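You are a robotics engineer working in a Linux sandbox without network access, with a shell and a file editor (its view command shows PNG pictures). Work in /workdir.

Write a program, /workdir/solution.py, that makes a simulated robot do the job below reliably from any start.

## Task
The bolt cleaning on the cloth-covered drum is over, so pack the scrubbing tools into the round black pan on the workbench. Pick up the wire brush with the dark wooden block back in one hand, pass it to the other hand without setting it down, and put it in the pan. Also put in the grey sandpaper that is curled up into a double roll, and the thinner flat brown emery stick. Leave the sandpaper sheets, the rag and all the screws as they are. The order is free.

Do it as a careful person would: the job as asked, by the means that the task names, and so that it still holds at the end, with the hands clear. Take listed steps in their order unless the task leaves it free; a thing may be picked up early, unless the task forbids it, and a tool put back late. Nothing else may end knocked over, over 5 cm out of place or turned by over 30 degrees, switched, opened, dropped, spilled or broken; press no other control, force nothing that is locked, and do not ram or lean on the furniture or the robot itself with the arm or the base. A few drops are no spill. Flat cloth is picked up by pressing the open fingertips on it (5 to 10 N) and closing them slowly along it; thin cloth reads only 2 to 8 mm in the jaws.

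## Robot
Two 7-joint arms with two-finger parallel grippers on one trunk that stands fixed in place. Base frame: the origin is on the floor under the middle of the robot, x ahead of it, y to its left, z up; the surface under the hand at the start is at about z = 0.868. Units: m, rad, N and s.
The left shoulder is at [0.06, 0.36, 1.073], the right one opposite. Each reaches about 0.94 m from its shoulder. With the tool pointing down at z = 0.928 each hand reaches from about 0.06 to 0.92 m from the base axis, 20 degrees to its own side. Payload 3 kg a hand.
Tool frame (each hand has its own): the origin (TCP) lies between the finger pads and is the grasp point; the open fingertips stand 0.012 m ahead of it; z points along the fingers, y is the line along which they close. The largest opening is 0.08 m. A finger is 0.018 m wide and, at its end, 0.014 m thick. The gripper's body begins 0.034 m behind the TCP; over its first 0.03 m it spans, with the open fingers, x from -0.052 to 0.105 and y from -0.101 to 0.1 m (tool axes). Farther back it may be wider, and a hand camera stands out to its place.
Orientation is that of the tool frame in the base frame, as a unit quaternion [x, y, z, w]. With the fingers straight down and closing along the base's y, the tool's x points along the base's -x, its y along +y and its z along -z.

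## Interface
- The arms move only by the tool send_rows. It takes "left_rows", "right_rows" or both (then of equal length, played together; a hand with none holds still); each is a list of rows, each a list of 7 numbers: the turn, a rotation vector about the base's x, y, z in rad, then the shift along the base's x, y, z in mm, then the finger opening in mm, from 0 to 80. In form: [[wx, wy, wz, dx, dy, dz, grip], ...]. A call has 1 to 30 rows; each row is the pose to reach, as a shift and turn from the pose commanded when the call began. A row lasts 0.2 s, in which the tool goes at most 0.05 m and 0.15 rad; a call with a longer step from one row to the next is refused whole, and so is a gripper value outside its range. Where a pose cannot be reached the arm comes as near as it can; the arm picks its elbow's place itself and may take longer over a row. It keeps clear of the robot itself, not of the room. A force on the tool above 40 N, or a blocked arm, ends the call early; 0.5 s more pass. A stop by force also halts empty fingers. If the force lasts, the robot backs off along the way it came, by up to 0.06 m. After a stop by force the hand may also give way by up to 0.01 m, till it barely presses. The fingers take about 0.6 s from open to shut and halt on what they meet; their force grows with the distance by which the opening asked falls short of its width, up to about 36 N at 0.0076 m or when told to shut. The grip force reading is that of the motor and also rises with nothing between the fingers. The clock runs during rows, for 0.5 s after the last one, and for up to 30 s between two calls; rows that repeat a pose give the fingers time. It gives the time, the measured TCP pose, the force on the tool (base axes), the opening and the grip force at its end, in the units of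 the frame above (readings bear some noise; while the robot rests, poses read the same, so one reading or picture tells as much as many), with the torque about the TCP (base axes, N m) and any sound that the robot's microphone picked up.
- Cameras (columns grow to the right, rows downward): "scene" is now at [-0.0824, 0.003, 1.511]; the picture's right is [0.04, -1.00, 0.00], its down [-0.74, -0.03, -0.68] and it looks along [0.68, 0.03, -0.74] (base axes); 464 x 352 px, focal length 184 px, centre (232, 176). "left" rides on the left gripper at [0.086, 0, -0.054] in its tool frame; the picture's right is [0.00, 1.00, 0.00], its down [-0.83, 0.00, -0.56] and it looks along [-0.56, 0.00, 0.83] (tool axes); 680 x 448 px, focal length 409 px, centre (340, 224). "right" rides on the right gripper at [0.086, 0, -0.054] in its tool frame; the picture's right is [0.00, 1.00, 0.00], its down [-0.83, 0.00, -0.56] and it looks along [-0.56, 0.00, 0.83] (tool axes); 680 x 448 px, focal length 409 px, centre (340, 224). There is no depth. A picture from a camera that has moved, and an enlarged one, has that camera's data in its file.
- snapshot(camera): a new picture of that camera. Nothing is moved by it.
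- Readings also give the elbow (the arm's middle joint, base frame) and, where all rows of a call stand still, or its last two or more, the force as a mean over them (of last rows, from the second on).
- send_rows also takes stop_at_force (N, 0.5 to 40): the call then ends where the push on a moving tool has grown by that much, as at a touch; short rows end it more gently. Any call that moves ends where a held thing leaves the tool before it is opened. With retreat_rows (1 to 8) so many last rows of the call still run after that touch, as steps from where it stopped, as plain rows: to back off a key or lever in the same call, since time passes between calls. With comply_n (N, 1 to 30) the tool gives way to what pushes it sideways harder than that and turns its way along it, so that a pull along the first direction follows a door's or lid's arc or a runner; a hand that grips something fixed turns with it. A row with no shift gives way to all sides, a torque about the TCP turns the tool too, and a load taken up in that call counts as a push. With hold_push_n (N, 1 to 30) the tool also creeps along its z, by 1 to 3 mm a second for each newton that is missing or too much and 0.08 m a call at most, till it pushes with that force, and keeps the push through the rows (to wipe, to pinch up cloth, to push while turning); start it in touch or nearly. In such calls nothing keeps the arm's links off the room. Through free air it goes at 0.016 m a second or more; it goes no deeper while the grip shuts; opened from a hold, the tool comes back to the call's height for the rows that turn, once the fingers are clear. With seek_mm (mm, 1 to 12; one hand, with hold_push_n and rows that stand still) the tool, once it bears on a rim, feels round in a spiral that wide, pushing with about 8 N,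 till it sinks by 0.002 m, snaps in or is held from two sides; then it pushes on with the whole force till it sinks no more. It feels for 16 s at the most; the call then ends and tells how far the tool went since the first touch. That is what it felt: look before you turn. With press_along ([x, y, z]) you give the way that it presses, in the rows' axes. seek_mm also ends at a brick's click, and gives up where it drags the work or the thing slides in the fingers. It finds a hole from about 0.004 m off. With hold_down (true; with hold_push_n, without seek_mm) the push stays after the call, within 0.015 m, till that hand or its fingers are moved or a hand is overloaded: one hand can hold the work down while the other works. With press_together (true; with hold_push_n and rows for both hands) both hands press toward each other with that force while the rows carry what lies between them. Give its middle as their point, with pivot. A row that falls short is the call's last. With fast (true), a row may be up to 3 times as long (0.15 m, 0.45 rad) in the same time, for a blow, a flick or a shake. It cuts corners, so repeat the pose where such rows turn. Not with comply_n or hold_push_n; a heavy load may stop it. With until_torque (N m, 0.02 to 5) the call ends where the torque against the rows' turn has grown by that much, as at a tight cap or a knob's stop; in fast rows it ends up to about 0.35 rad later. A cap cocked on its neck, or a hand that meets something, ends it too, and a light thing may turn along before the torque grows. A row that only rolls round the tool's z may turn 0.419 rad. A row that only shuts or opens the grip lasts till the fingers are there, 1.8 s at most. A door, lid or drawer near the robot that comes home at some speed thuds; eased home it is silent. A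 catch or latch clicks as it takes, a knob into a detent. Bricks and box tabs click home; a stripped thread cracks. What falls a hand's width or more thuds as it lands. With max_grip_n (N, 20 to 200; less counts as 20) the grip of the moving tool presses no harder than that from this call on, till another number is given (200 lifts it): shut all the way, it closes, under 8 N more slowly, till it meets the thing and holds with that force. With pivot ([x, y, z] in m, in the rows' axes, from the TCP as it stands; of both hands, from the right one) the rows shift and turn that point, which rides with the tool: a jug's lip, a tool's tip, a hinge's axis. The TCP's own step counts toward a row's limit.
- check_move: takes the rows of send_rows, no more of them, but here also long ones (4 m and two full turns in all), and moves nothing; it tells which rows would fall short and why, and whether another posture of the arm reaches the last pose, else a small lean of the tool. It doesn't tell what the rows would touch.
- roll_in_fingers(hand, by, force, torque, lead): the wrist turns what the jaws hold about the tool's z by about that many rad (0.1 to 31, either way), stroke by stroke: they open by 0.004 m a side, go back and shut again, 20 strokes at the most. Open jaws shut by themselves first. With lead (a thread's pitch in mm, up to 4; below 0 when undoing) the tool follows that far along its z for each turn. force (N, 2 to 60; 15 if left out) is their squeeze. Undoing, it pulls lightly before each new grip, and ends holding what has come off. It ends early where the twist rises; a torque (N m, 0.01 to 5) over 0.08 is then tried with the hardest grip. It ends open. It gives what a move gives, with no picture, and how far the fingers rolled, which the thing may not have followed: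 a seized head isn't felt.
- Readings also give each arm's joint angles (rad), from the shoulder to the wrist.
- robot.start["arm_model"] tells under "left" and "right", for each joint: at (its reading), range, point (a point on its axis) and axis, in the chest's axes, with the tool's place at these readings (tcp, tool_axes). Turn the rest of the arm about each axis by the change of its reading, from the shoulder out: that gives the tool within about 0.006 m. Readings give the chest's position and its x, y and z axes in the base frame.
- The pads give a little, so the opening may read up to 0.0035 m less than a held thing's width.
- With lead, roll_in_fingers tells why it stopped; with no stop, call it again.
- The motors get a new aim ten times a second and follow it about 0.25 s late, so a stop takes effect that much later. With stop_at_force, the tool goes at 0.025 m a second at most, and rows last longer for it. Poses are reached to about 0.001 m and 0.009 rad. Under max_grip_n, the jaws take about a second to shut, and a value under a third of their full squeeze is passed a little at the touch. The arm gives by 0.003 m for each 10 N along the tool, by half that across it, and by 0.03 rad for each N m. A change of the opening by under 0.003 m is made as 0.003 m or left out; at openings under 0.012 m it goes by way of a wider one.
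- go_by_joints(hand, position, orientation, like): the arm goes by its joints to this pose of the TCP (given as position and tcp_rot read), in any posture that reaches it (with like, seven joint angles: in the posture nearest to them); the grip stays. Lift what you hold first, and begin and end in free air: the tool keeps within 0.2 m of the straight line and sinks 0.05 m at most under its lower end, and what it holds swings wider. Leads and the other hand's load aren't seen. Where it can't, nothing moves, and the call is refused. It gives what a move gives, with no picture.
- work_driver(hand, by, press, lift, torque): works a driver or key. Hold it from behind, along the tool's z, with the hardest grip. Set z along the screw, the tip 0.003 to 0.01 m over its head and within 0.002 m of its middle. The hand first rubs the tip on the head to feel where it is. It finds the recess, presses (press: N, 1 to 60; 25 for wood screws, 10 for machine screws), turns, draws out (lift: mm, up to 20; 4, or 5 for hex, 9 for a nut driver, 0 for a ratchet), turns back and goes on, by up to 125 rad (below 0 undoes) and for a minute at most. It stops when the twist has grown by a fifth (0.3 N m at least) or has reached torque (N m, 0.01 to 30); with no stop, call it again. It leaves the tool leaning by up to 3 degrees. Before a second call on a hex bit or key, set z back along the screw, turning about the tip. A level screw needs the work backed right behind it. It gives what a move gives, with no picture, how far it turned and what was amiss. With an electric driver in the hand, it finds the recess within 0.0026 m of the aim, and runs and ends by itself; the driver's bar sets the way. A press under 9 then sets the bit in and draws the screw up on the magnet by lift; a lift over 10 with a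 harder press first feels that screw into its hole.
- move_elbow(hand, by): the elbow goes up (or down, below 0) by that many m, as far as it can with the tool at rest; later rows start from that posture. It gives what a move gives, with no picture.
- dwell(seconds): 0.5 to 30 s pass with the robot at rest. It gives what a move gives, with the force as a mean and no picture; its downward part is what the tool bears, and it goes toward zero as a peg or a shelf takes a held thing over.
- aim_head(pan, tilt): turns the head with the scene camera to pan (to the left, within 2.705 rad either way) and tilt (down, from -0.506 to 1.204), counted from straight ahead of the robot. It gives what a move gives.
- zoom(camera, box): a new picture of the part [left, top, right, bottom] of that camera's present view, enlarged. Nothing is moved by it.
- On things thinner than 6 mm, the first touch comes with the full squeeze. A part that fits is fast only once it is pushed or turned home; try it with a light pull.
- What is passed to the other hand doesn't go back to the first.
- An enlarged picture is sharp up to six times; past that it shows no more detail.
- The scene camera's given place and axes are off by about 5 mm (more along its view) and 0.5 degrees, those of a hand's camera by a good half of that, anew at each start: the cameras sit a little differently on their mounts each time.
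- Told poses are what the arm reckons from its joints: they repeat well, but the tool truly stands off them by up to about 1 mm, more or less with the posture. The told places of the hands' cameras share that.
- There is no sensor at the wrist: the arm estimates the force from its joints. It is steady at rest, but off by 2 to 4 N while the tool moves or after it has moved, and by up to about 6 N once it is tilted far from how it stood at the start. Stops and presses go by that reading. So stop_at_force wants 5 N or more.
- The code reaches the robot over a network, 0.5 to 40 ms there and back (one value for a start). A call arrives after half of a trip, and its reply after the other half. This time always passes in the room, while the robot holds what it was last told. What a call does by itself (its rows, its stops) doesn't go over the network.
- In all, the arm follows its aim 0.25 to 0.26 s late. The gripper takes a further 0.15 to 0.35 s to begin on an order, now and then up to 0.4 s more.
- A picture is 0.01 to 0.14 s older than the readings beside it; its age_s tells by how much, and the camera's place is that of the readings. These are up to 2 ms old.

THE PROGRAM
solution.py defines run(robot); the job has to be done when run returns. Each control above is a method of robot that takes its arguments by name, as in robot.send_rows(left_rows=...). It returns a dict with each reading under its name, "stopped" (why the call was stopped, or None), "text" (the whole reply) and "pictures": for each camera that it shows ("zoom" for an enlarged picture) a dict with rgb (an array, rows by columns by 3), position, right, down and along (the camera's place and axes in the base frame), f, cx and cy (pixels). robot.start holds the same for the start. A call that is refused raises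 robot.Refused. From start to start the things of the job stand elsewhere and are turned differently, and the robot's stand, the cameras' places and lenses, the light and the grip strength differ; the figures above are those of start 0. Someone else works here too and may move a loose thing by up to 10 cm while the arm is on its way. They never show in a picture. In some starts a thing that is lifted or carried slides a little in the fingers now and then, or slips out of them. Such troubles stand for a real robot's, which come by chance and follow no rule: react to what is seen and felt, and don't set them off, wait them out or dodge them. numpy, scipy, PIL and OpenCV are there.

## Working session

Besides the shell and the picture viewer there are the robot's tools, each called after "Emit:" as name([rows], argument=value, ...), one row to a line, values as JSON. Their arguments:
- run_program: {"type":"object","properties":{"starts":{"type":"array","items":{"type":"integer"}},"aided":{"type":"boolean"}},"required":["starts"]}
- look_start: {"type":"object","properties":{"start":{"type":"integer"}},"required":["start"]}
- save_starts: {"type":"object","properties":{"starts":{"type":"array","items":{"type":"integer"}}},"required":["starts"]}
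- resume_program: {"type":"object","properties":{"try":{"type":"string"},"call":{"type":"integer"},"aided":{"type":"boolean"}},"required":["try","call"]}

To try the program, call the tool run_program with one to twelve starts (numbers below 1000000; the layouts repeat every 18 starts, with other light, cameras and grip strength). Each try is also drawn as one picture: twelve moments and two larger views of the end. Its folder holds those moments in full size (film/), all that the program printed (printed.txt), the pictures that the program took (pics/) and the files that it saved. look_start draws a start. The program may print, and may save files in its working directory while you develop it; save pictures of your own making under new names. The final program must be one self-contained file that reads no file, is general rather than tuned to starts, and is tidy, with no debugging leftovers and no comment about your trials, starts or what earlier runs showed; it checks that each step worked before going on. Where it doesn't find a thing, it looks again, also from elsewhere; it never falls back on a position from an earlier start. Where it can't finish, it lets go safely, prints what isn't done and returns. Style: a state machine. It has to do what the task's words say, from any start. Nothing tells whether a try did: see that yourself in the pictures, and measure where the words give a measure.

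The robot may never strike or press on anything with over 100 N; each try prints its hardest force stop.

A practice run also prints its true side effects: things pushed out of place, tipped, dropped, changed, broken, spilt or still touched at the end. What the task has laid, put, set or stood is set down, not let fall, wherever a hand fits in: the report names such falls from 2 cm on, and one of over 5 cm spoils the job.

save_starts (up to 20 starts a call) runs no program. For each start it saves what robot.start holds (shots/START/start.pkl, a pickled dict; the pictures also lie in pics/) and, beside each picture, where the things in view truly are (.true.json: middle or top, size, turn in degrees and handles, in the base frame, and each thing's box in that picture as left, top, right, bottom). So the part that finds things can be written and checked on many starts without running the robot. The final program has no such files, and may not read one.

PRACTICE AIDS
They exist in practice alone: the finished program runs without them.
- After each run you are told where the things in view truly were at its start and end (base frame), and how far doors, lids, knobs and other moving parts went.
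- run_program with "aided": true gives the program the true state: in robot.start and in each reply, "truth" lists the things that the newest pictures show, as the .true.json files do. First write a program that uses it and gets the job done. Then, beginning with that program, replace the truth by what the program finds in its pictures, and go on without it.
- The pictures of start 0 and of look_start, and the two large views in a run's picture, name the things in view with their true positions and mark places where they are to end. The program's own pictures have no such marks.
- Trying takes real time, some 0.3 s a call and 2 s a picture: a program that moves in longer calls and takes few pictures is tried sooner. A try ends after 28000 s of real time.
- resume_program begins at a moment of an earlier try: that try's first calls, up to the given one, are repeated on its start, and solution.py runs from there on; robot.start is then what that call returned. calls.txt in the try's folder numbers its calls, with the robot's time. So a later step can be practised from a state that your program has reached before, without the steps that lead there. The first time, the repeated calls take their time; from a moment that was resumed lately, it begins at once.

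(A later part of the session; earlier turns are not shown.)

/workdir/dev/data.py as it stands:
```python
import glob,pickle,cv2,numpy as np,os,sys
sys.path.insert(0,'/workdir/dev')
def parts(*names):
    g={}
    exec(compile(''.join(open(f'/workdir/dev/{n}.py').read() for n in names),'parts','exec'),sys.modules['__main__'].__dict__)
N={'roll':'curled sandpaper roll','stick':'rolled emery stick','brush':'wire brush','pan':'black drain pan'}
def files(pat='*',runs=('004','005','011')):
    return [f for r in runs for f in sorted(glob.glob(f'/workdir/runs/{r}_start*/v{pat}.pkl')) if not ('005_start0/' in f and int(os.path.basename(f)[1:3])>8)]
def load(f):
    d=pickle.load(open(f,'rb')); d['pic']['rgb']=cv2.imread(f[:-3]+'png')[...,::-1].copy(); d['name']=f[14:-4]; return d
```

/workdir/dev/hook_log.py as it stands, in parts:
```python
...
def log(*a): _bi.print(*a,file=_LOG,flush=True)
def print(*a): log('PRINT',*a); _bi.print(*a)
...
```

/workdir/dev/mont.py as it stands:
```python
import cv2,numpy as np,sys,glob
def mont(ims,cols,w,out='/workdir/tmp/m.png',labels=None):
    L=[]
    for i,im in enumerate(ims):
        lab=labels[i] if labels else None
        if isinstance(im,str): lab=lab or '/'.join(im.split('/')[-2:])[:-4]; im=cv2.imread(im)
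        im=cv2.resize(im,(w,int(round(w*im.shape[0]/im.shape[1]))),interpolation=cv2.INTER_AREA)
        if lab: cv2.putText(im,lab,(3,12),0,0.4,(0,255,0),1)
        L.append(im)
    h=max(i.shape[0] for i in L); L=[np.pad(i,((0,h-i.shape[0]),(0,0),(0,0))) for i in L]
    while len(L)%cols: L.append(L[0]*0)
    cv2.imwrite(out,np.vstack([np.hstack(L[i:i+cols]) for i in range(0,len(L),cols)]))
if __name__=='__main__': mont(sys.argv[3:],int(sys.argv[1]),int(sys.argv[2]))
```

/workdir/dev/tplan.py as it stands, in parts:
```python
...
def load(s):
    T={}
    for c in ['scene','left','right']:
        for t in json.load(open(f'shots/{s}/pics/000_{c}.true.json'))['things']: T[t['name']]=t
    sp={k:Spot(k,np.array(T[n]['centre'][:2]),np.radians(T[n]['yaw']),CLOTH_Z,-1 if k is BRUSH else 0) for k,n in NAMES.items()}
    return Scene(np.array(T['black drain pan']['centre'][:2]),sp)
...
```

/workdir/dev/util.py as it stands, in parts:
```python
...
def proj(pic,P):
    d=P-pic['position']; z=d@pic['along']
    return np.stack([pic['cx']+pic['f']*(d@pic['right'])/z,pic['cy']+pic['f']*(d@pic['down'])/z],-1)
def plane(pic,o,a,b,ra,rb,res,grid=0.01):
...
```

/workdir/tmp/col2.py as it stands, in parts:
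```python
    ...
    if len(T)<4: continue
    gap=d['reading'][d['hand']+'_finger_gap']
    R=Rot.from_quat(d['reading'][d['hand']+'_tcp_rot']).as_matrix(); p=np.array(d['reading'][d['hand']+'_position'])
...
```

```bash
cd /workdir && cat > tmp/col3.py <<'E'
import pickle,numpy as np,collections
out=pickle.load(open('tmp/col2.pkl','rb'))
M=np.array([[1/3,1/3,1/3],[1,-1,0],[0,1,-1]]).T
np.set_printoptions(precision=3,suppress=True,floatmode='fixed',linewidth=200)
for ref in('pad','white'):
  print('==',ref)
  S=collections.defaultdict(list); P=collections.defaultdict(list); first={}
  for n,h,o in out:
    key=(n.split('/')[0],h)
    if key not in first: first[key]=np.median(o[ref],0)@M
    wb=first[key].copy()
    for k,v in o.items():
        if k in('all',): continue
        F=v@M-wb; m=np.median(F,0); S[k].append(np.r_[m, m[0]+wb[0], m[0]+wb[0]-(np.median(o[ref],0)@M)[0]]); P[k].append(1.48*np.median(abs(F-m),0))
  for k,v in S.items():
    v=np.array(v); print(f'{k:10s}{len(v):4d}',' | '.join(n+' '+' '.join('%5.2f'%x for x in np.percentile(v[:,i],[2,50,98])) for i,n in enumerate(['L','RG','GB','Lraw','Lown'])),'within',np.median(P[k],0))
E
python3 tmp/col3.py
```

```text
== pad
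pad        405 L -0.77 -0.00  0.27 | RG -0.03  0.00  0.05 | GB -0.06 -0.01  0.05 | Lraw  3.87  4.24  4.68 | Lown -0.01  0.00  0.01 within [0.071 0.009 0.010]
white      405 L  0.27  1.11  1.37 | RG -0.06 -0.03  0.02 | GB -0.07 -0.02  0.03 | Lraw  5.05  5.35  5.55 | Lown  0.60  1.13  1.30 within [0.055 0.004 0.005]
stick      109 L -0.36  0.33  0.56 | RG  0.11  0.20  0.22 | GB -0.10 -0.03 -0.02 | Lraw  4.22  4.58  4.84 | Lown -0.13  0.30  0.51 within [0.026 0.019 0.005]
cloth       99 L -0.82 -0.13  0.14 | RG -0.12 -0.08 -0.06 | GB -0.23 -0.17 -0.15 | Lraw  3.83  4.14  4.40 | Lown -0.50 -0.14  0.04 within [0.031 0.012 0.007]
roll        69 L -0.19  0.56  0.76 | RG  0.01  0.05  0.07 | GB -0.14 -0.06 -0.05 | Lraw  4.60  4.81  5.02 | Lown  0.12  0.54  0.72 within [0.191 0.045 0.014]
block       96 L -0.58  0.09  0.22 | RG  0.07  0.11  0.14 | GB  0.03  0.10  0.13 | Lraw  4.10  4.32  4.58 | Lown -0.29  0.04  0.24 within [0.065 0.035 0.039]
bristle     86 L -1.01 -0.37  0.35 | RG  0.08  0.13  0.17 | GB  0.04  0.11  0.14 | Lraw  3.44  3.97  4.58 | Lown -0.99 -0.31  0.07 within [0.239 0.026 0.026]
back        48 L -1.33 -0.62 -0.30 | RG  0.11  0.15  0.17 | GB  0.08  0.14  0.18 | Lraw  3.26  3.64  3.91 | Lown -0.93 -0.66 -0.45 within [0.051 0.010 0.018]
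bench       93 L -0.20  0.60  0.77 | RG  0.01  0.05  0.07 | GB  0.00  0.07  0.10 | Lraw  4.37  4.83  5.02 | Lown -0.03  0.54  0.69 within [0.130 0.006 0.008]
roll_pan    76 L -0.31  0.44  0.64 | RG  0.02  0.05  0.08 | GB -0.12 -0.07 -0.04 | Lraw  4.41  4.68  4.95 | Lown -0.13  0.37  0.61 within [0.220 0.041 0.015]
wall        69 L -1.16 -0.46 -0.26 | RG -0.04 -0.01  0.01 | GB -0.10 -0.05 -0.03 | Lraw  3.52  3.78  3.98 | Lown -0.97 -0.52 -0.37 within [0.113 0.013 0.017]
floor       47 L -0.54  0.19  0.43 | RG -0.07 -0.02  0.01 | GB -0.12 -0.04 -0.02 | Lraw  4.26  4.45  4.63 | Lown -0.34  0.12  0.31 within [0.021 0.005 0.005]
stick_pan   23 L -0.60  0.21  0.43 | RG  0.15  0.21  0.22 | GB -0.09 -0.03 -0.01 | Lraw  4.27  4.46  4.65 | Lown -0.38  0.14  0.35 within [0.051 0.021 0.005]
== white
pad        405 L -1.48 -1.10 -0.61 | RG -0.04  0.03  0.08 | GB -0.08  0.01  0.06 | Lraw  3.87  4.24  4.68 | Lown -1.30 -1.13 -0.60 within [0.071 0.009 0.010]
white      405 L -0.26  0.01  0.27 | RG -0.05  0.00  0.04 | GB -0.08 -0.00  0.04 | Lraw  5.05  5.35  5.55 | Lown -0.00  0.00  0.00 within [0.055 0.004 0.005]
stick      109 L -0.97 -0.77 -0.53 | RG  0.15  0.23  0.25 | GB -0.10 -0.01 -0.00 | Lraw  4.22  4.58  4.84 | Lown -0.97 -0.79 -0.59 within [0.026 0.019 0.005]
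cloth       99 L -1.41 -1.22 -0.98 | RG -0.10 -0.05 -0.03 | GB -0.21 -0.15 -0.14 | Lraw  3.83  4.14  4.40 | Lown -1.43 -1.25 -1.05 within [0.031 0.012 0.007]
roll        69 L -0.74 -0.54 -0.29 | RG  0.01  0.08  0.09 | GB -0.14 -0.05 -0.04 | Lraw  4.60  4.81  5.02 | Lown -0.74 -0.55 -0.41 within [0.191 0.045 0.014]
block       96 L -1.24 -1.02 -0.75 | RG  0.07  0.14  0.17 | GB  0.03  0.12  0.15 | Lraw  4.10  4.32  4.58 | Lown -1.22 -1.04 -0.75 within [0.065 0.035 0.039]
bristle     86 L -1.88 -1.37 -0.75 | RG  0.09  0.17  0.20 | GB  0.02  0.13  0.16 | Lraw  3.44  3.97  4.58 | Lown -1.84 -1.42 -0.78 within [0.239 0.026 0.026]
back        48 L -1.91 -1.66 -1.43 | RG  0.11  0.17  0.21 | GB  0.07  0.15  0.20 | Lraw  3.26  3.64  3.91 | Lown -1.91 -1.72 -1.56 within [0.051 0.010 0.018]
bench       93 L -1.01 -0.48 -0.33 | RG  0.02  0.08  0.10 | GB -0.00  0.09  0.11 | Lraw  4.37  4.83  5.02 | Lown -1.08 -0.54 -0.31 within [0.130 0.006 0.008]
roll_pan    76 L -0.86 -0.63 -0.39 | RG  0.03  0.08  0.10 | GB -0.11 -0.05 -0.04 | Lraw  4.41  4.68  4.95 | Lown -0.95 -0.73 -0.36 within [0.220 0.041 0.015]
wall        69 L -1.72 -1.53 -1.34 | RG -0.04  0.02  0.04 | GB -0.10 -0.03 -0.01 | Lraw  3.52  3.78  3.98 | Lown -1.78 -1.61 -1.28 within [0.113 0.013 0.017]
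floor       47 L -1.02 -0.86 -0.70 | RG -0.05  0.01  0.03 | GB -0.11 -0.02  0.00 | Lraw  4.26  4.45  4.63 | Lown -1.10 -0.97 -0.63 within [0.021 0.005 0.005]
stick_pan   23 L -1.01 -0.88 -0.70 | RG  0.17  0.23  0.25 | GB -0.08 -0.01 -0.00 | Lraw  4.27  4.46  4.65 | Lown -1.12 -0.97 -0.70 within [0.051 0.021 0.005]
```

```bash
cd /workdir && cat > tmp/col4.py <<'E'
import pickle,numpy as np,collections
out=pickle.load(open('tmp/col2.pkl','rb'))
M=np.array([[1/3,1/3,1/3],[1,-1,0],[0,1,-1]]).T
np.set_printoptions(precision=2,suppress=True,floatmode='fixed',linewidth=250)
G=collections.defaultdict(list); C=collections.defaultdict(list)
for n,h,o in out:
    k=(n.split('/')[0],h)
    if 'CARRY' in n or 'GRASP' in n: continue
    G[k].append(np.median(o['pad'],0)@M)
    if 'cloth' in o: C[k].append(np.median(o['cloth'],0)@M)
for k,v in G.items():
    v=np.array(v)
    if not C[k]: continue
    c=np.median(C[k],0)-[0,-.08,-.165]; e=v[:,1]+v[:,2]-c[1]-c[2]
    if abs(e).max()>0.05: print(k,'L',v[:,0],'warm',e)
E
python3 tmp/col4.py
```

```text
('005_start0', 'left') L [4.44 4.46 4.16 4.43 4.58 4.54] warm [-0.01 -0.00  0.03  0.01 -0.08 -0.05]
('005_start11', 'right') L [4.11 4.18 3.95 4.11] warm [-0.02  0.02  0.07 -0.04]
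('005_start13', 'right') L [4.48 4.60 4.53 4.43] warm [0.06 0.02 0.06 0.05]
('005_start4', 'left') L [4.22 4.27 4.06 4.35 4.28 4.17 4.30 4.19 4.19] warm [-0.02 -0.02  0.04  0.02 -0.01  0.01  0.01 -0.05 -0.02]
('005_start8', 'right') L [4.96 4.73 4.09 4.77 4.52 4.31 4.76 4.32 4.69] warm [ 0.12  0.28 -0.06  0.12  0.04 -0.10  0.13  0.02 -0.02]
('005_start9', 'right') L [4.53 4.41 4.22 4.14] warm [ 0.05 -0.05 -0.06 -0.03]
('011_start103', 'left') L [4.79 4.53 3.92 4.52 4.60 3.93 4.55 4.61 4.64] warm [-0.01 -0.01  0.02 -0.04 -0.00  0.06  0.00 -0.04 -0.03]
('011_start103', 'right') L [4.31 4.41 4.25 4.19] warm [-0.02  0.02  0.06 -0.05]
('011_start104', 'right') L [4.68 4.27 4.41 4.69] warm [ 0.02 -0.04 -0.07  0.07]
('011_start16', 'left') L [4.19 4.38 4.22 4.40 4.40 4.33 4.33 4.33 4.39] warm [-0.01  0.02 -0.02  0.03  0.03  0.02  0.02 -0.05  0.02]
('011_start17', 'right') L [4.50 4.41 4.27 4.32 4.38 4.27 4.35 4.44 4.28 4.12] warm [ 0.02 -0.05 -0.05 -0.02  0.00 -0.16 -0.02 -0.12 -0.11 -0.02]
('011_start18', 'left') L [4.02 4.23 4.11 4.14 4.31 4.06 4.09 4.58 4.07] warm [-0.01 -0.03 -0.05 -0.12  0.06  0.02 -0.03 -0.03 -0.01]
('011_start26', 'right') L [4.26 4.40 4.03 4.28 4.36 4.13 4.37 4.12 4.31 4.27 4.04 4.02] warm [-0.02 -0.06 -0.04  0.03 -0.04 -0.05 -0.04  0.08  0.03  0.02  0.04 -0.03]
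```

Emit:
save_starts(starts=[200,201,202,203,204,205,206,207,208,209,210,211,212,213,214,215,216,217,218,219])

```text
shots/200: start.pkl, pics/000_scene.true.json, pics/000_right.true.json, pics/000_left.true.json
shots/201: start.pkl, pics/000_scene.true.json, pics/000_right.true.json, pics/000_left.true.json
shots/202: start.pkl, pics/000_scene.true.json, pics/000_right.true.json, pics/000_left.true.json
shots/203: start.pkl, pics/000_scene.true.json, pics/000_right.true.json, pics/000_left.true.json
shots/204: start.pkl, pics/000_scene.true.json, pics/000_right.true.json, pics/000_left.true.json
shots/205: start.pkl, pics/000_scene.true.json, pics/000_right.true.json, pics/000_left.true.json
shots/206: start.pkl, pics/000_scene.true.json, pics/000_right.true.json, pics/000_left.true.json
shots/207: start.pkl, pics/000_scene.true.json, pics/000_right.true.json, pics/000_left.true.json
shots/208: start.pkl, pics/000_scene.true.json, pics/000_right.true.json, pics/000_left.true.json
shots/209: start.pkl, pics/000_scene.true.json, pics/000_right.true.json, pics/000_left.true.json
shots/210: start.pkl, pics/000_scene.true.json, pics/000_right.true.json, pics/000_left.true.json
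shots/211: start.pkl, pics/000_scene.true.json, pics/000_right.true.json, pics/000_left.true.json
shots/212: start.pkl, pics/000_scene.true.json, pics/000_right.true.json, pics/000_left.true.json
shots/213: start.pkl, pics/000_scene.true.json, pics/000_right.true.json, pics/000_left.true.json
shots/214: start.pkl, pics/000_scene.true.json, pics/000_right.true.json, pics/000_left.true.json
shots/215: start.pkl, pics/000_scene.true.json, pics/000_right.true.json, pics/000_left.true.json
shots/216: start.pkl, pics/000_scene.true.json, pics/000_right.true.json, pics/000_left.true.json
shots/217: start.pkl, pics/000_scene.true.json, pics/000_right.true.json, pics/000_left.true.json
shots/218: start.pkl, pics/000_scene.true.json, pics/000_right.true.json, pics/000_left.true.json
shots/219: start.pkl, pics/000_scene.true.json, pics/000_right.true.json, pics/000_left.true.json
```

Emit:
save_starts(starts=[220,221,222,223,224,225,226,227,228,229,230,231,232,233,234,235,236,237,238,239])

```text
shots/220: start.pkl, pics/000_scene.true.json, pics/000_right.true.json, pics/000_left.true.json
shots/221: start.pkl, pics/000_scene.true.json, pics/000_right.true.json, pics/000_left.true.json
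shots/222: start.pkl, pics/000_scene.true.json, pics/000_right.true.json, pics/000_left.true.json
shots/223: start.pkl, pics/000_scene.true.json, pics/000_right.true.json, pics/000_left.true.json
shots/224: start.pkl, pics/000_scene.true.json, pics/000_right.true.json, pics/000_left.true.json
shots/225: start.pkl, pics/000_scene.true.json, pics/000_right.true.json, pics/000_left.true.json
shots/226: start.pkl, pics/000_scene.true.json, pics/000_right.true.json, pics/000_left.true.json
shots/227: start.pkl, pics/000_scene.true.json, pics/000_right.true.json, pics/000_left.true.json
shots/228: start.pkl, pics/000_scene.true.json, pics/000_right.true.json, pics/000_left.true.json
shots/229: start.pkl, pics/000_scene.true.json, pics/000_right.true.json, pics/000_left.true.json
shots/230: start.pkl, pics/000_scene.true.json, pics/000_right.true.json, pics/000_left.true.json
shots/231: start.pkl, pics/000_scene.true.json, pics/000_right.true.json, pics/000_left.true.json
shots/232: start.pkl, pics/000_scene.true.json, pics/000_right.true.json, pics/000_left.true.json
shots/233: start.pkl, pics/000_scene.true.json, pics/000_right.true.json, pics/000_left.true.json
shots/234: start.pkl, pics/000_scene.true.json, pics/000_right.true.json, pics/000_left.true.json
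shots/235: start.pkl, pics/000_scene.true.json, pics/000_right.true.json, pics/000_left.true.json
shots/236: start.pkl, pics/000_scene.true.json, pics/000_right.true.json, pics/000_left.true.json
shots/237: start.pkl, pics/000_scene.true.json, pics/000_right.true.json, pics/000_left.true.json
shots/238: start.pkl, pics/000_scene.true.json, pics/000_right.true.json, pics/000_left.true.json
shots/239: start.pkl, pics/000_scene.true.json, pics/000_right.true.json, pics/000_left.true.json
```

```bash
cd /workdir && python3 - <<'E'
import sys; sys.path.insert(0,'dev')
from mont import mont
fs=[f'shots/{i}/pics/000_right.png' for i in [8,*range(200,240)]]
mont(fs+['runs/005_start8/v03_APPROACH_r.png'],7,270,labels=[f.split('/')[1] for f in fs]+['8b'])
E
head -c 900 shots/200/pics/000_right.true.json
```

```text
{"time_s": 0.0, "things": [{"name": "wire brush", "centre": [0.663, -0.147, 0.893], "size": [0.17, 0.048, 0.051], "yaw": 7.0, "tilt": 86, "foot_top_z": [0.867, 0.918], "box": [355, 81, 421, 263]}, {"name": "black drain pan", "centre": [0.614, 0.216, 0.901], "size": [0.21, 0.205, 0.066], "yaw": 94.0, "tilt": 0, "foot_top_z": [0.868, 0.934], "box": [676, 142, 680, 181]}, {"name": "curled sandpaper roll", "centre": [0.436, -0.048, 0.878], "size": [0.123, 0.031, 0.017], "yaw": 166.0, "tilt": 0, "foot_top_z": [0.869, 0.887]}, {"name": "rolled emery stick", "centre": [0.642, -0.038, 0.874], "size": [0.102, 0.017, 0.009], "yaw": -179.0, "tilt": 1, "foot_top_z": [0.869, 0.878], "box": [484, 96, 526, 201]}, {"name": "grey polishing rag", "centre": [0.552, -0.207, 0.881], "corners": [[0.499, -0.214, 0.878], [0.569, -0.264, 0.871], [0.615, -0.207, 0.874], [0.534, -0.163, 0.9]], "top_z": 0.909, "own
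```

View /workdir/tmp/m.png

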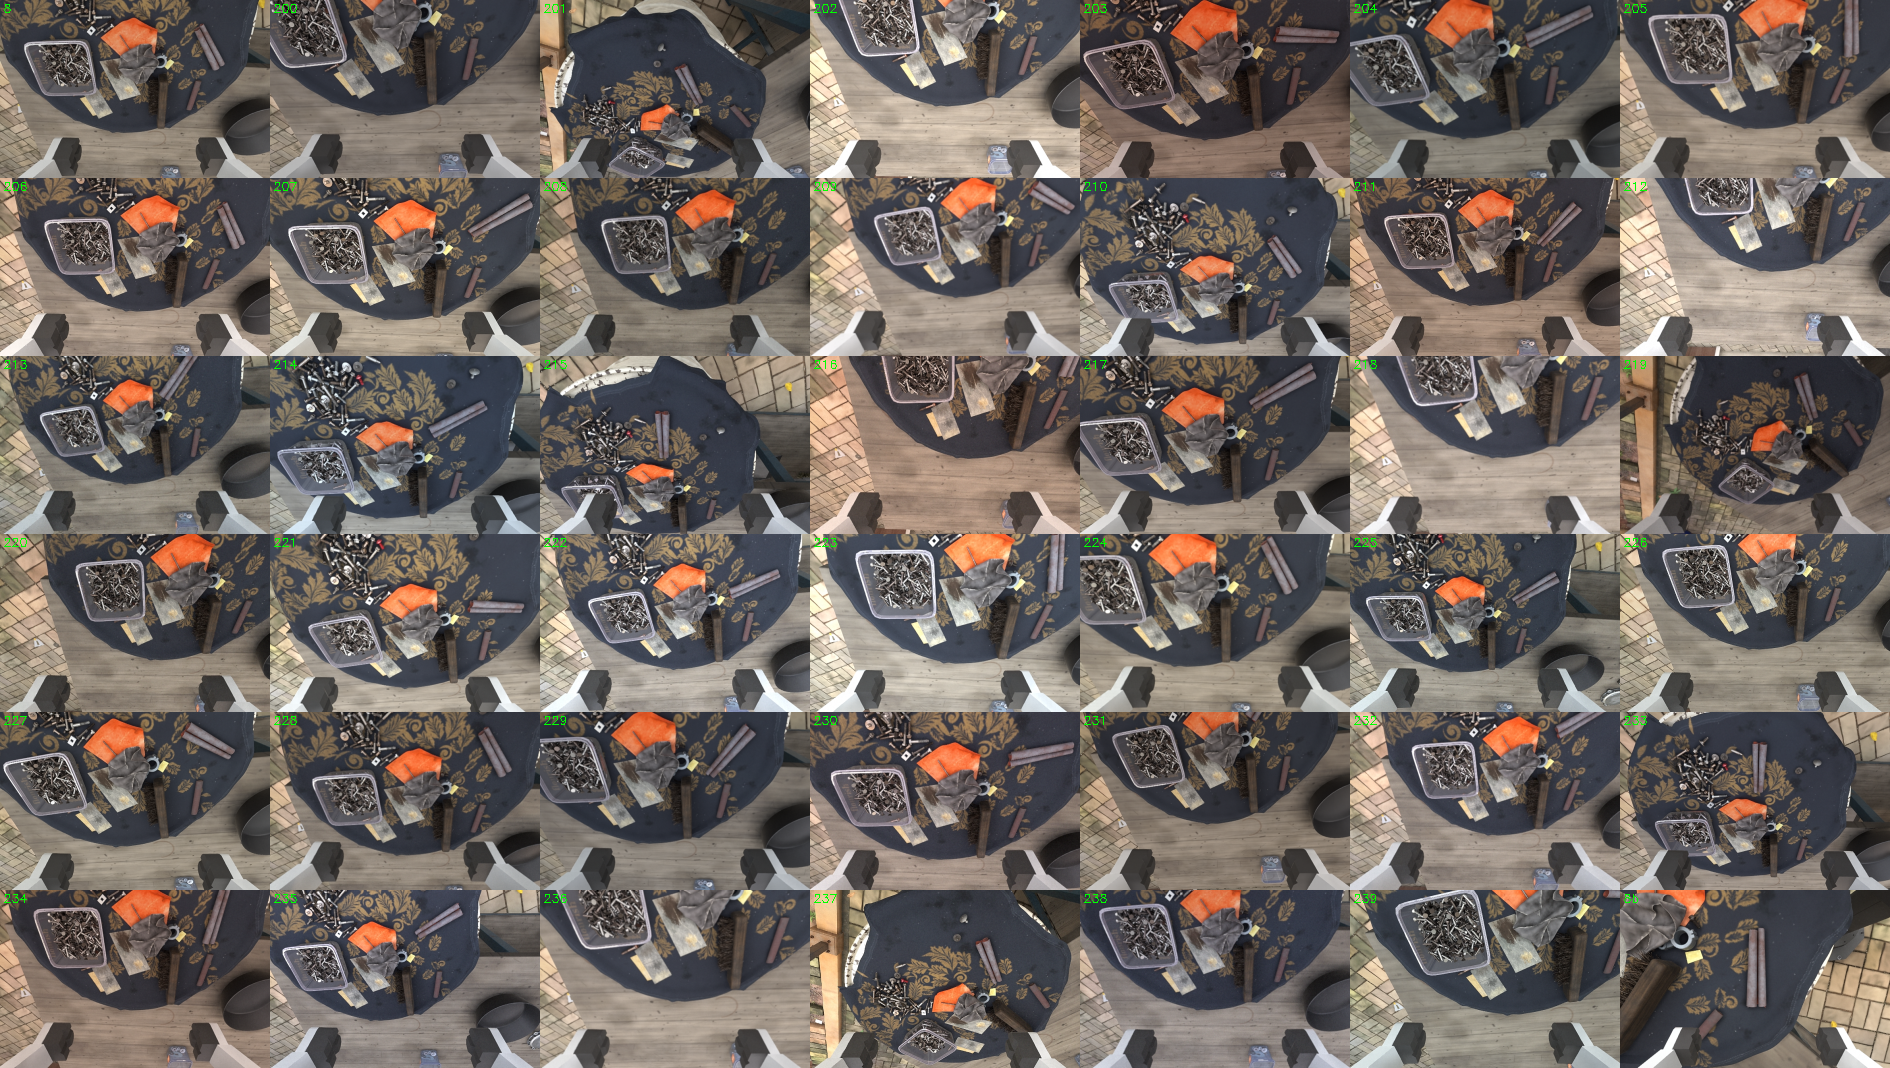

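```bash
cd /workdir && cat >> dev/data.py <<'E'
def shots(hands=('left','right')):
    import json
    for s in sorted(int(x) for x in os.listdir('/workdir/shots')):
        st=pickle.load(open(f'/workdir/shots/{s}/start.pkl','rb')); T={}
        for c in('scene','left','right'):
            for t in json.load(open(f'/workdir/shots/{s}/pics/000_{c}.true.json'))['things']:
                if t['name'] in N.values(): T[t['name']]=dict(t,fresh=True)
        for h in hands: yield dict(pic=st['pictures'][h],hand=h,truth=T,reading=st,holds={},kind=None,name=f's{s}/v00_START_{h[0]}')
E
python3 - <<'E'
import sys; sys.path.insert(0,'dev')
from data import *; from util import *; from mont import mont
ims=[];labs=[]
for d in shots(('right',)):
    if d['name'].split('/')[0] not in('s0','s8','s202'): continue
    h=d['hand']; R=Rot.from_quat(d['reading'][h+'_tcp_rot']).as_matrix(); p=np.array(d['reading'][h+'_position'])
    print(R.T@(d['pic']['position']-p), R.T@d['pic']['along'])
    im=plane(d['pic'],p+R[:,0]*0.009,R[:,1],-R[:,2],(-.085,.085),(-.025,.025),0.0001,0.005); ims.append(im); labs.append(d['name'])
mont(ims,1,1700,labels=labs)
E
```

```text
[ 0.08651125 -0.00022709 -0.05522709] [-5.62754552e-01 -5.23854552e-04  8.26676145e-01]
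[ 0.0859 -0.0003 -0.0548] [-0.5625 -0.0014  0.8268]
[ 8.63894542e-02 -7.28894542e-05 -5.53728895e-02] [-5.63349743e-01  1.28349743e-04  8.26128350e-01]
```

View /workdir/tmp/m.png

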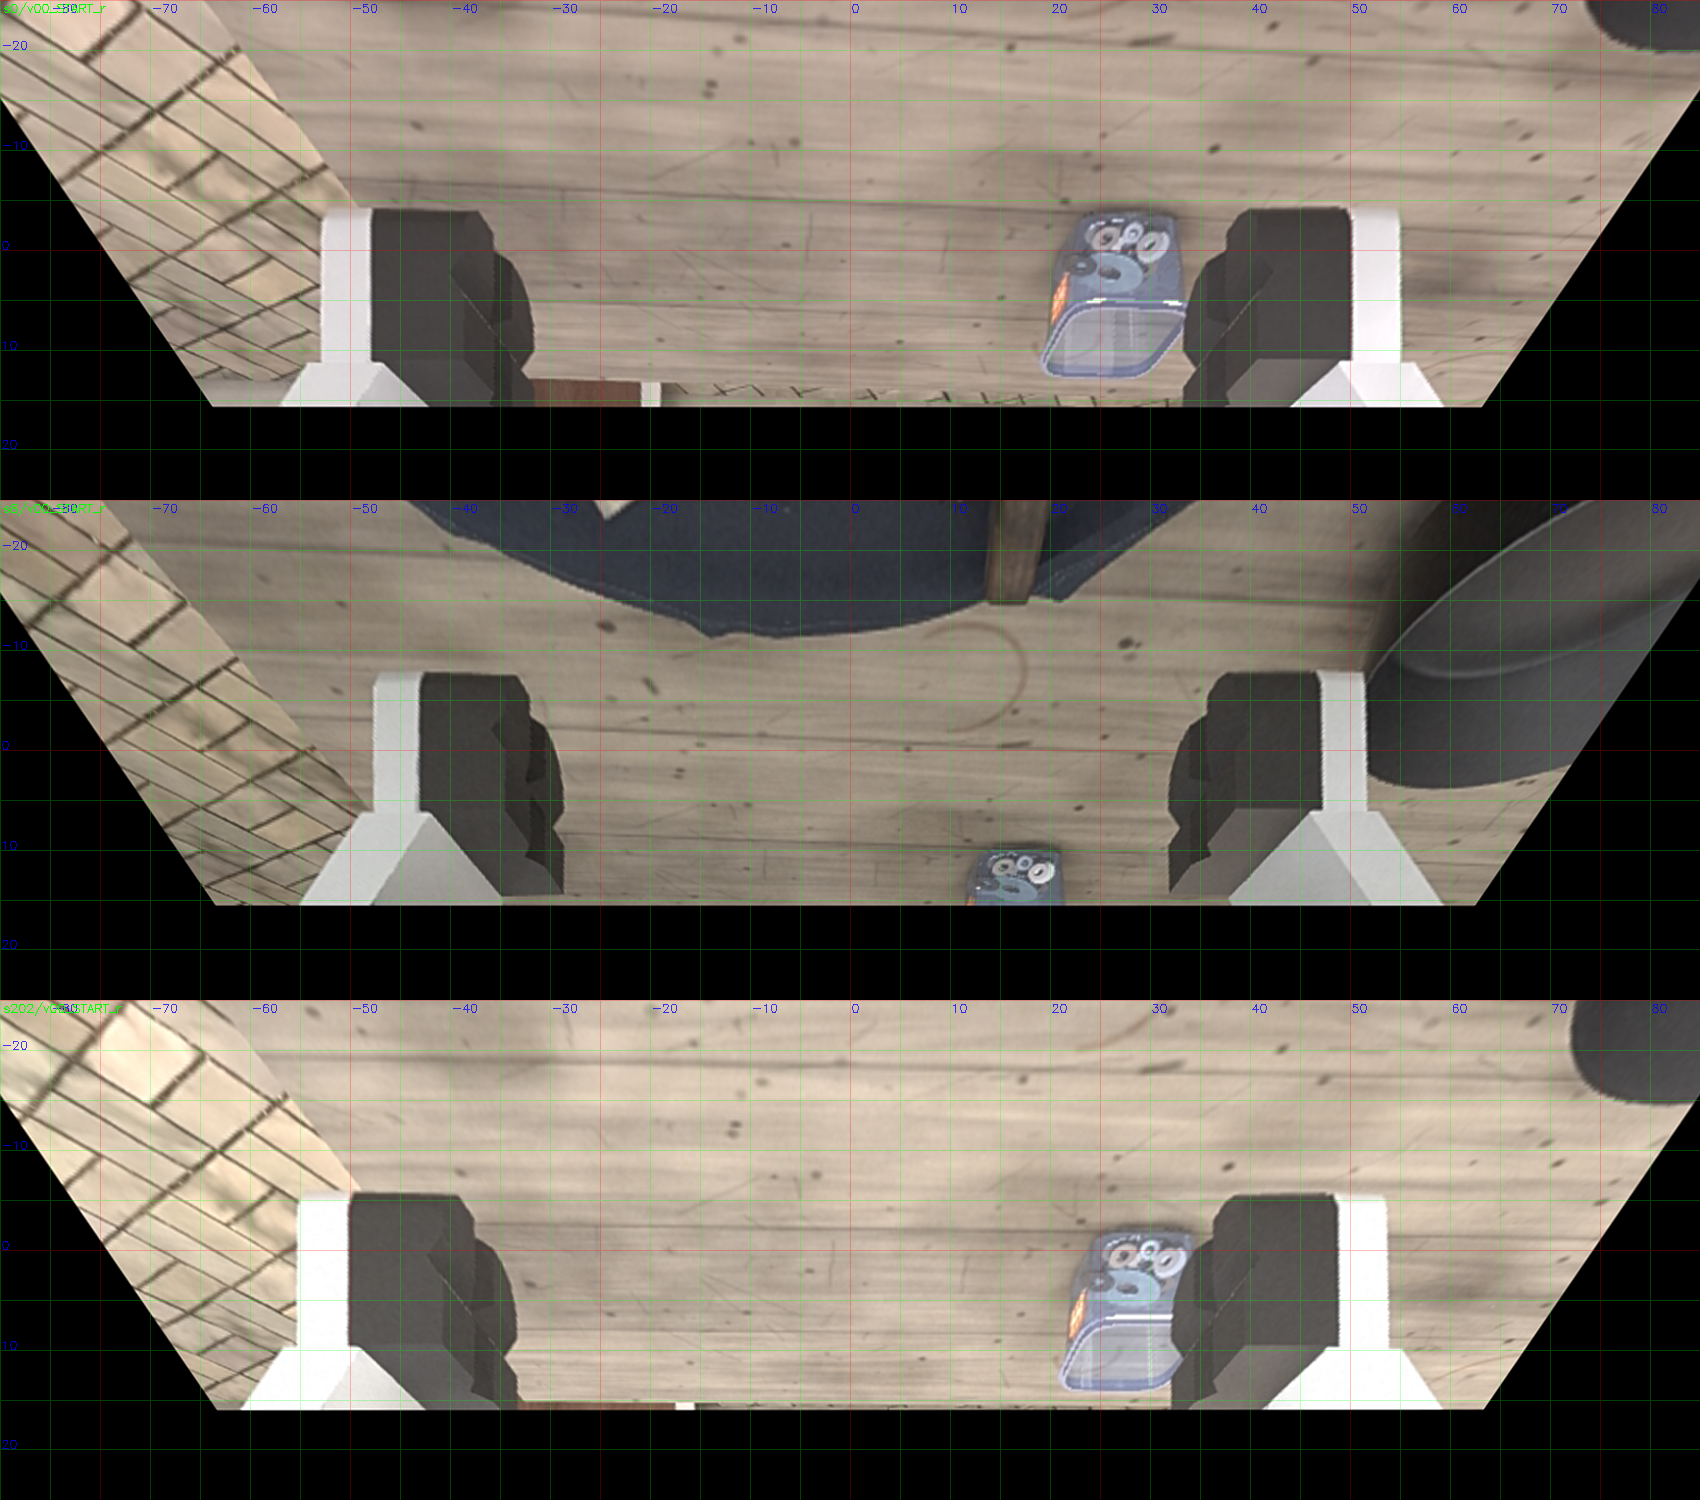

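```bash
cd /workdir && cat > tmp/cal.py <<'E'
import sys; sys.path.insert(0,'dev')
from data import *; from util import *; from mont import mont
from scipy import ndimage
def edges(gap,Y,Z):
    a=np.array([[0.009,gap/2+Y,z] for z in np.linspace(Z+0.001,Z+0.013,8)]); na=np.tile([0,1,0.],(8,1))
    b=np.array([[0.009,gap/2+Y-0.0011-t,Z-t] for t in np.linspace(0.0005,0.004,5)]); nb=np.tile([0,.707,-.707],(5,1))
    P=np.vstack([a,b]);Nn=np.vstack([na,nb]); m=np.array([1,-1,1])
    return np.vstack([P,P*m]),np.vstack([Nn,Nn*m])
res=[];acc=0
for d in shots():
    h=d['hand']; R=Rot.from_quat(d['reading'][h+'_tcp_rot']).as_matrix(); p=np.array(d['reading'][h+'_position']); pic=d['pic']
    L=np.log(cv2.GaussianBlur(pic['rgb'].astype(np.float32),(0,0),1.2).mean(2)+4)
    P,Nn=edges(d['reading'][h+'_finger_gap'],float(sys.argv[1]),float(sys.argv[2])); best=np.zeros(3)
    for step in(0.0016,0.0006,0.0002):
        g=np.stack(np.meshgrid(*[np.arange(-8,9)*step]*3),-1).reshape(-1,3)+best; sc=0
        for dl in(step+0.0001,0.0004):
          for s in(1,-1):
            uv=(proj(pic,(P+s*dl*Nn-g[:,None])@R.T+p)-0.5).astype(np.float32)
            sc=sc+s*cv2.remap(L,uv[...,0],uv[...,1],cv2.INTER_LINEAR,borderMode=cv2.BORDER_REPLICATE).mean(1)/2
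        best=g[sc.argmax()]
    res.append([*best*1000,sc.max()])
    pic2=dict(pic,position=pic['position']+R@best)
    acc=acc+plane(pic2,p+R[:,0]*0.009,R[:,1],-R[:,2],(-.085,.085),(-.025,.025),0.0001,0.005).astype(float)
res=np.array(res); np.set_printoptions(precision=2,suppress=True); print(res.mean(0),res.std(0),res.min(0),res.max(0))
cv2.imwrite('tmp/m.png',(acc/len(res)).astype(np.uint8))
E
time python3 tmp/cal.py 0.0078 -0.006
```

```text
[-2.24 -0.13  1.36  0.8 ] [2.28 1.62 2.97 0.05] [-7.   -3.6  -5.    0.69] [4.6  4.4  8.   0.92]
real	0m11.952s
user	0m12.304s
sys	0m1.129s
```

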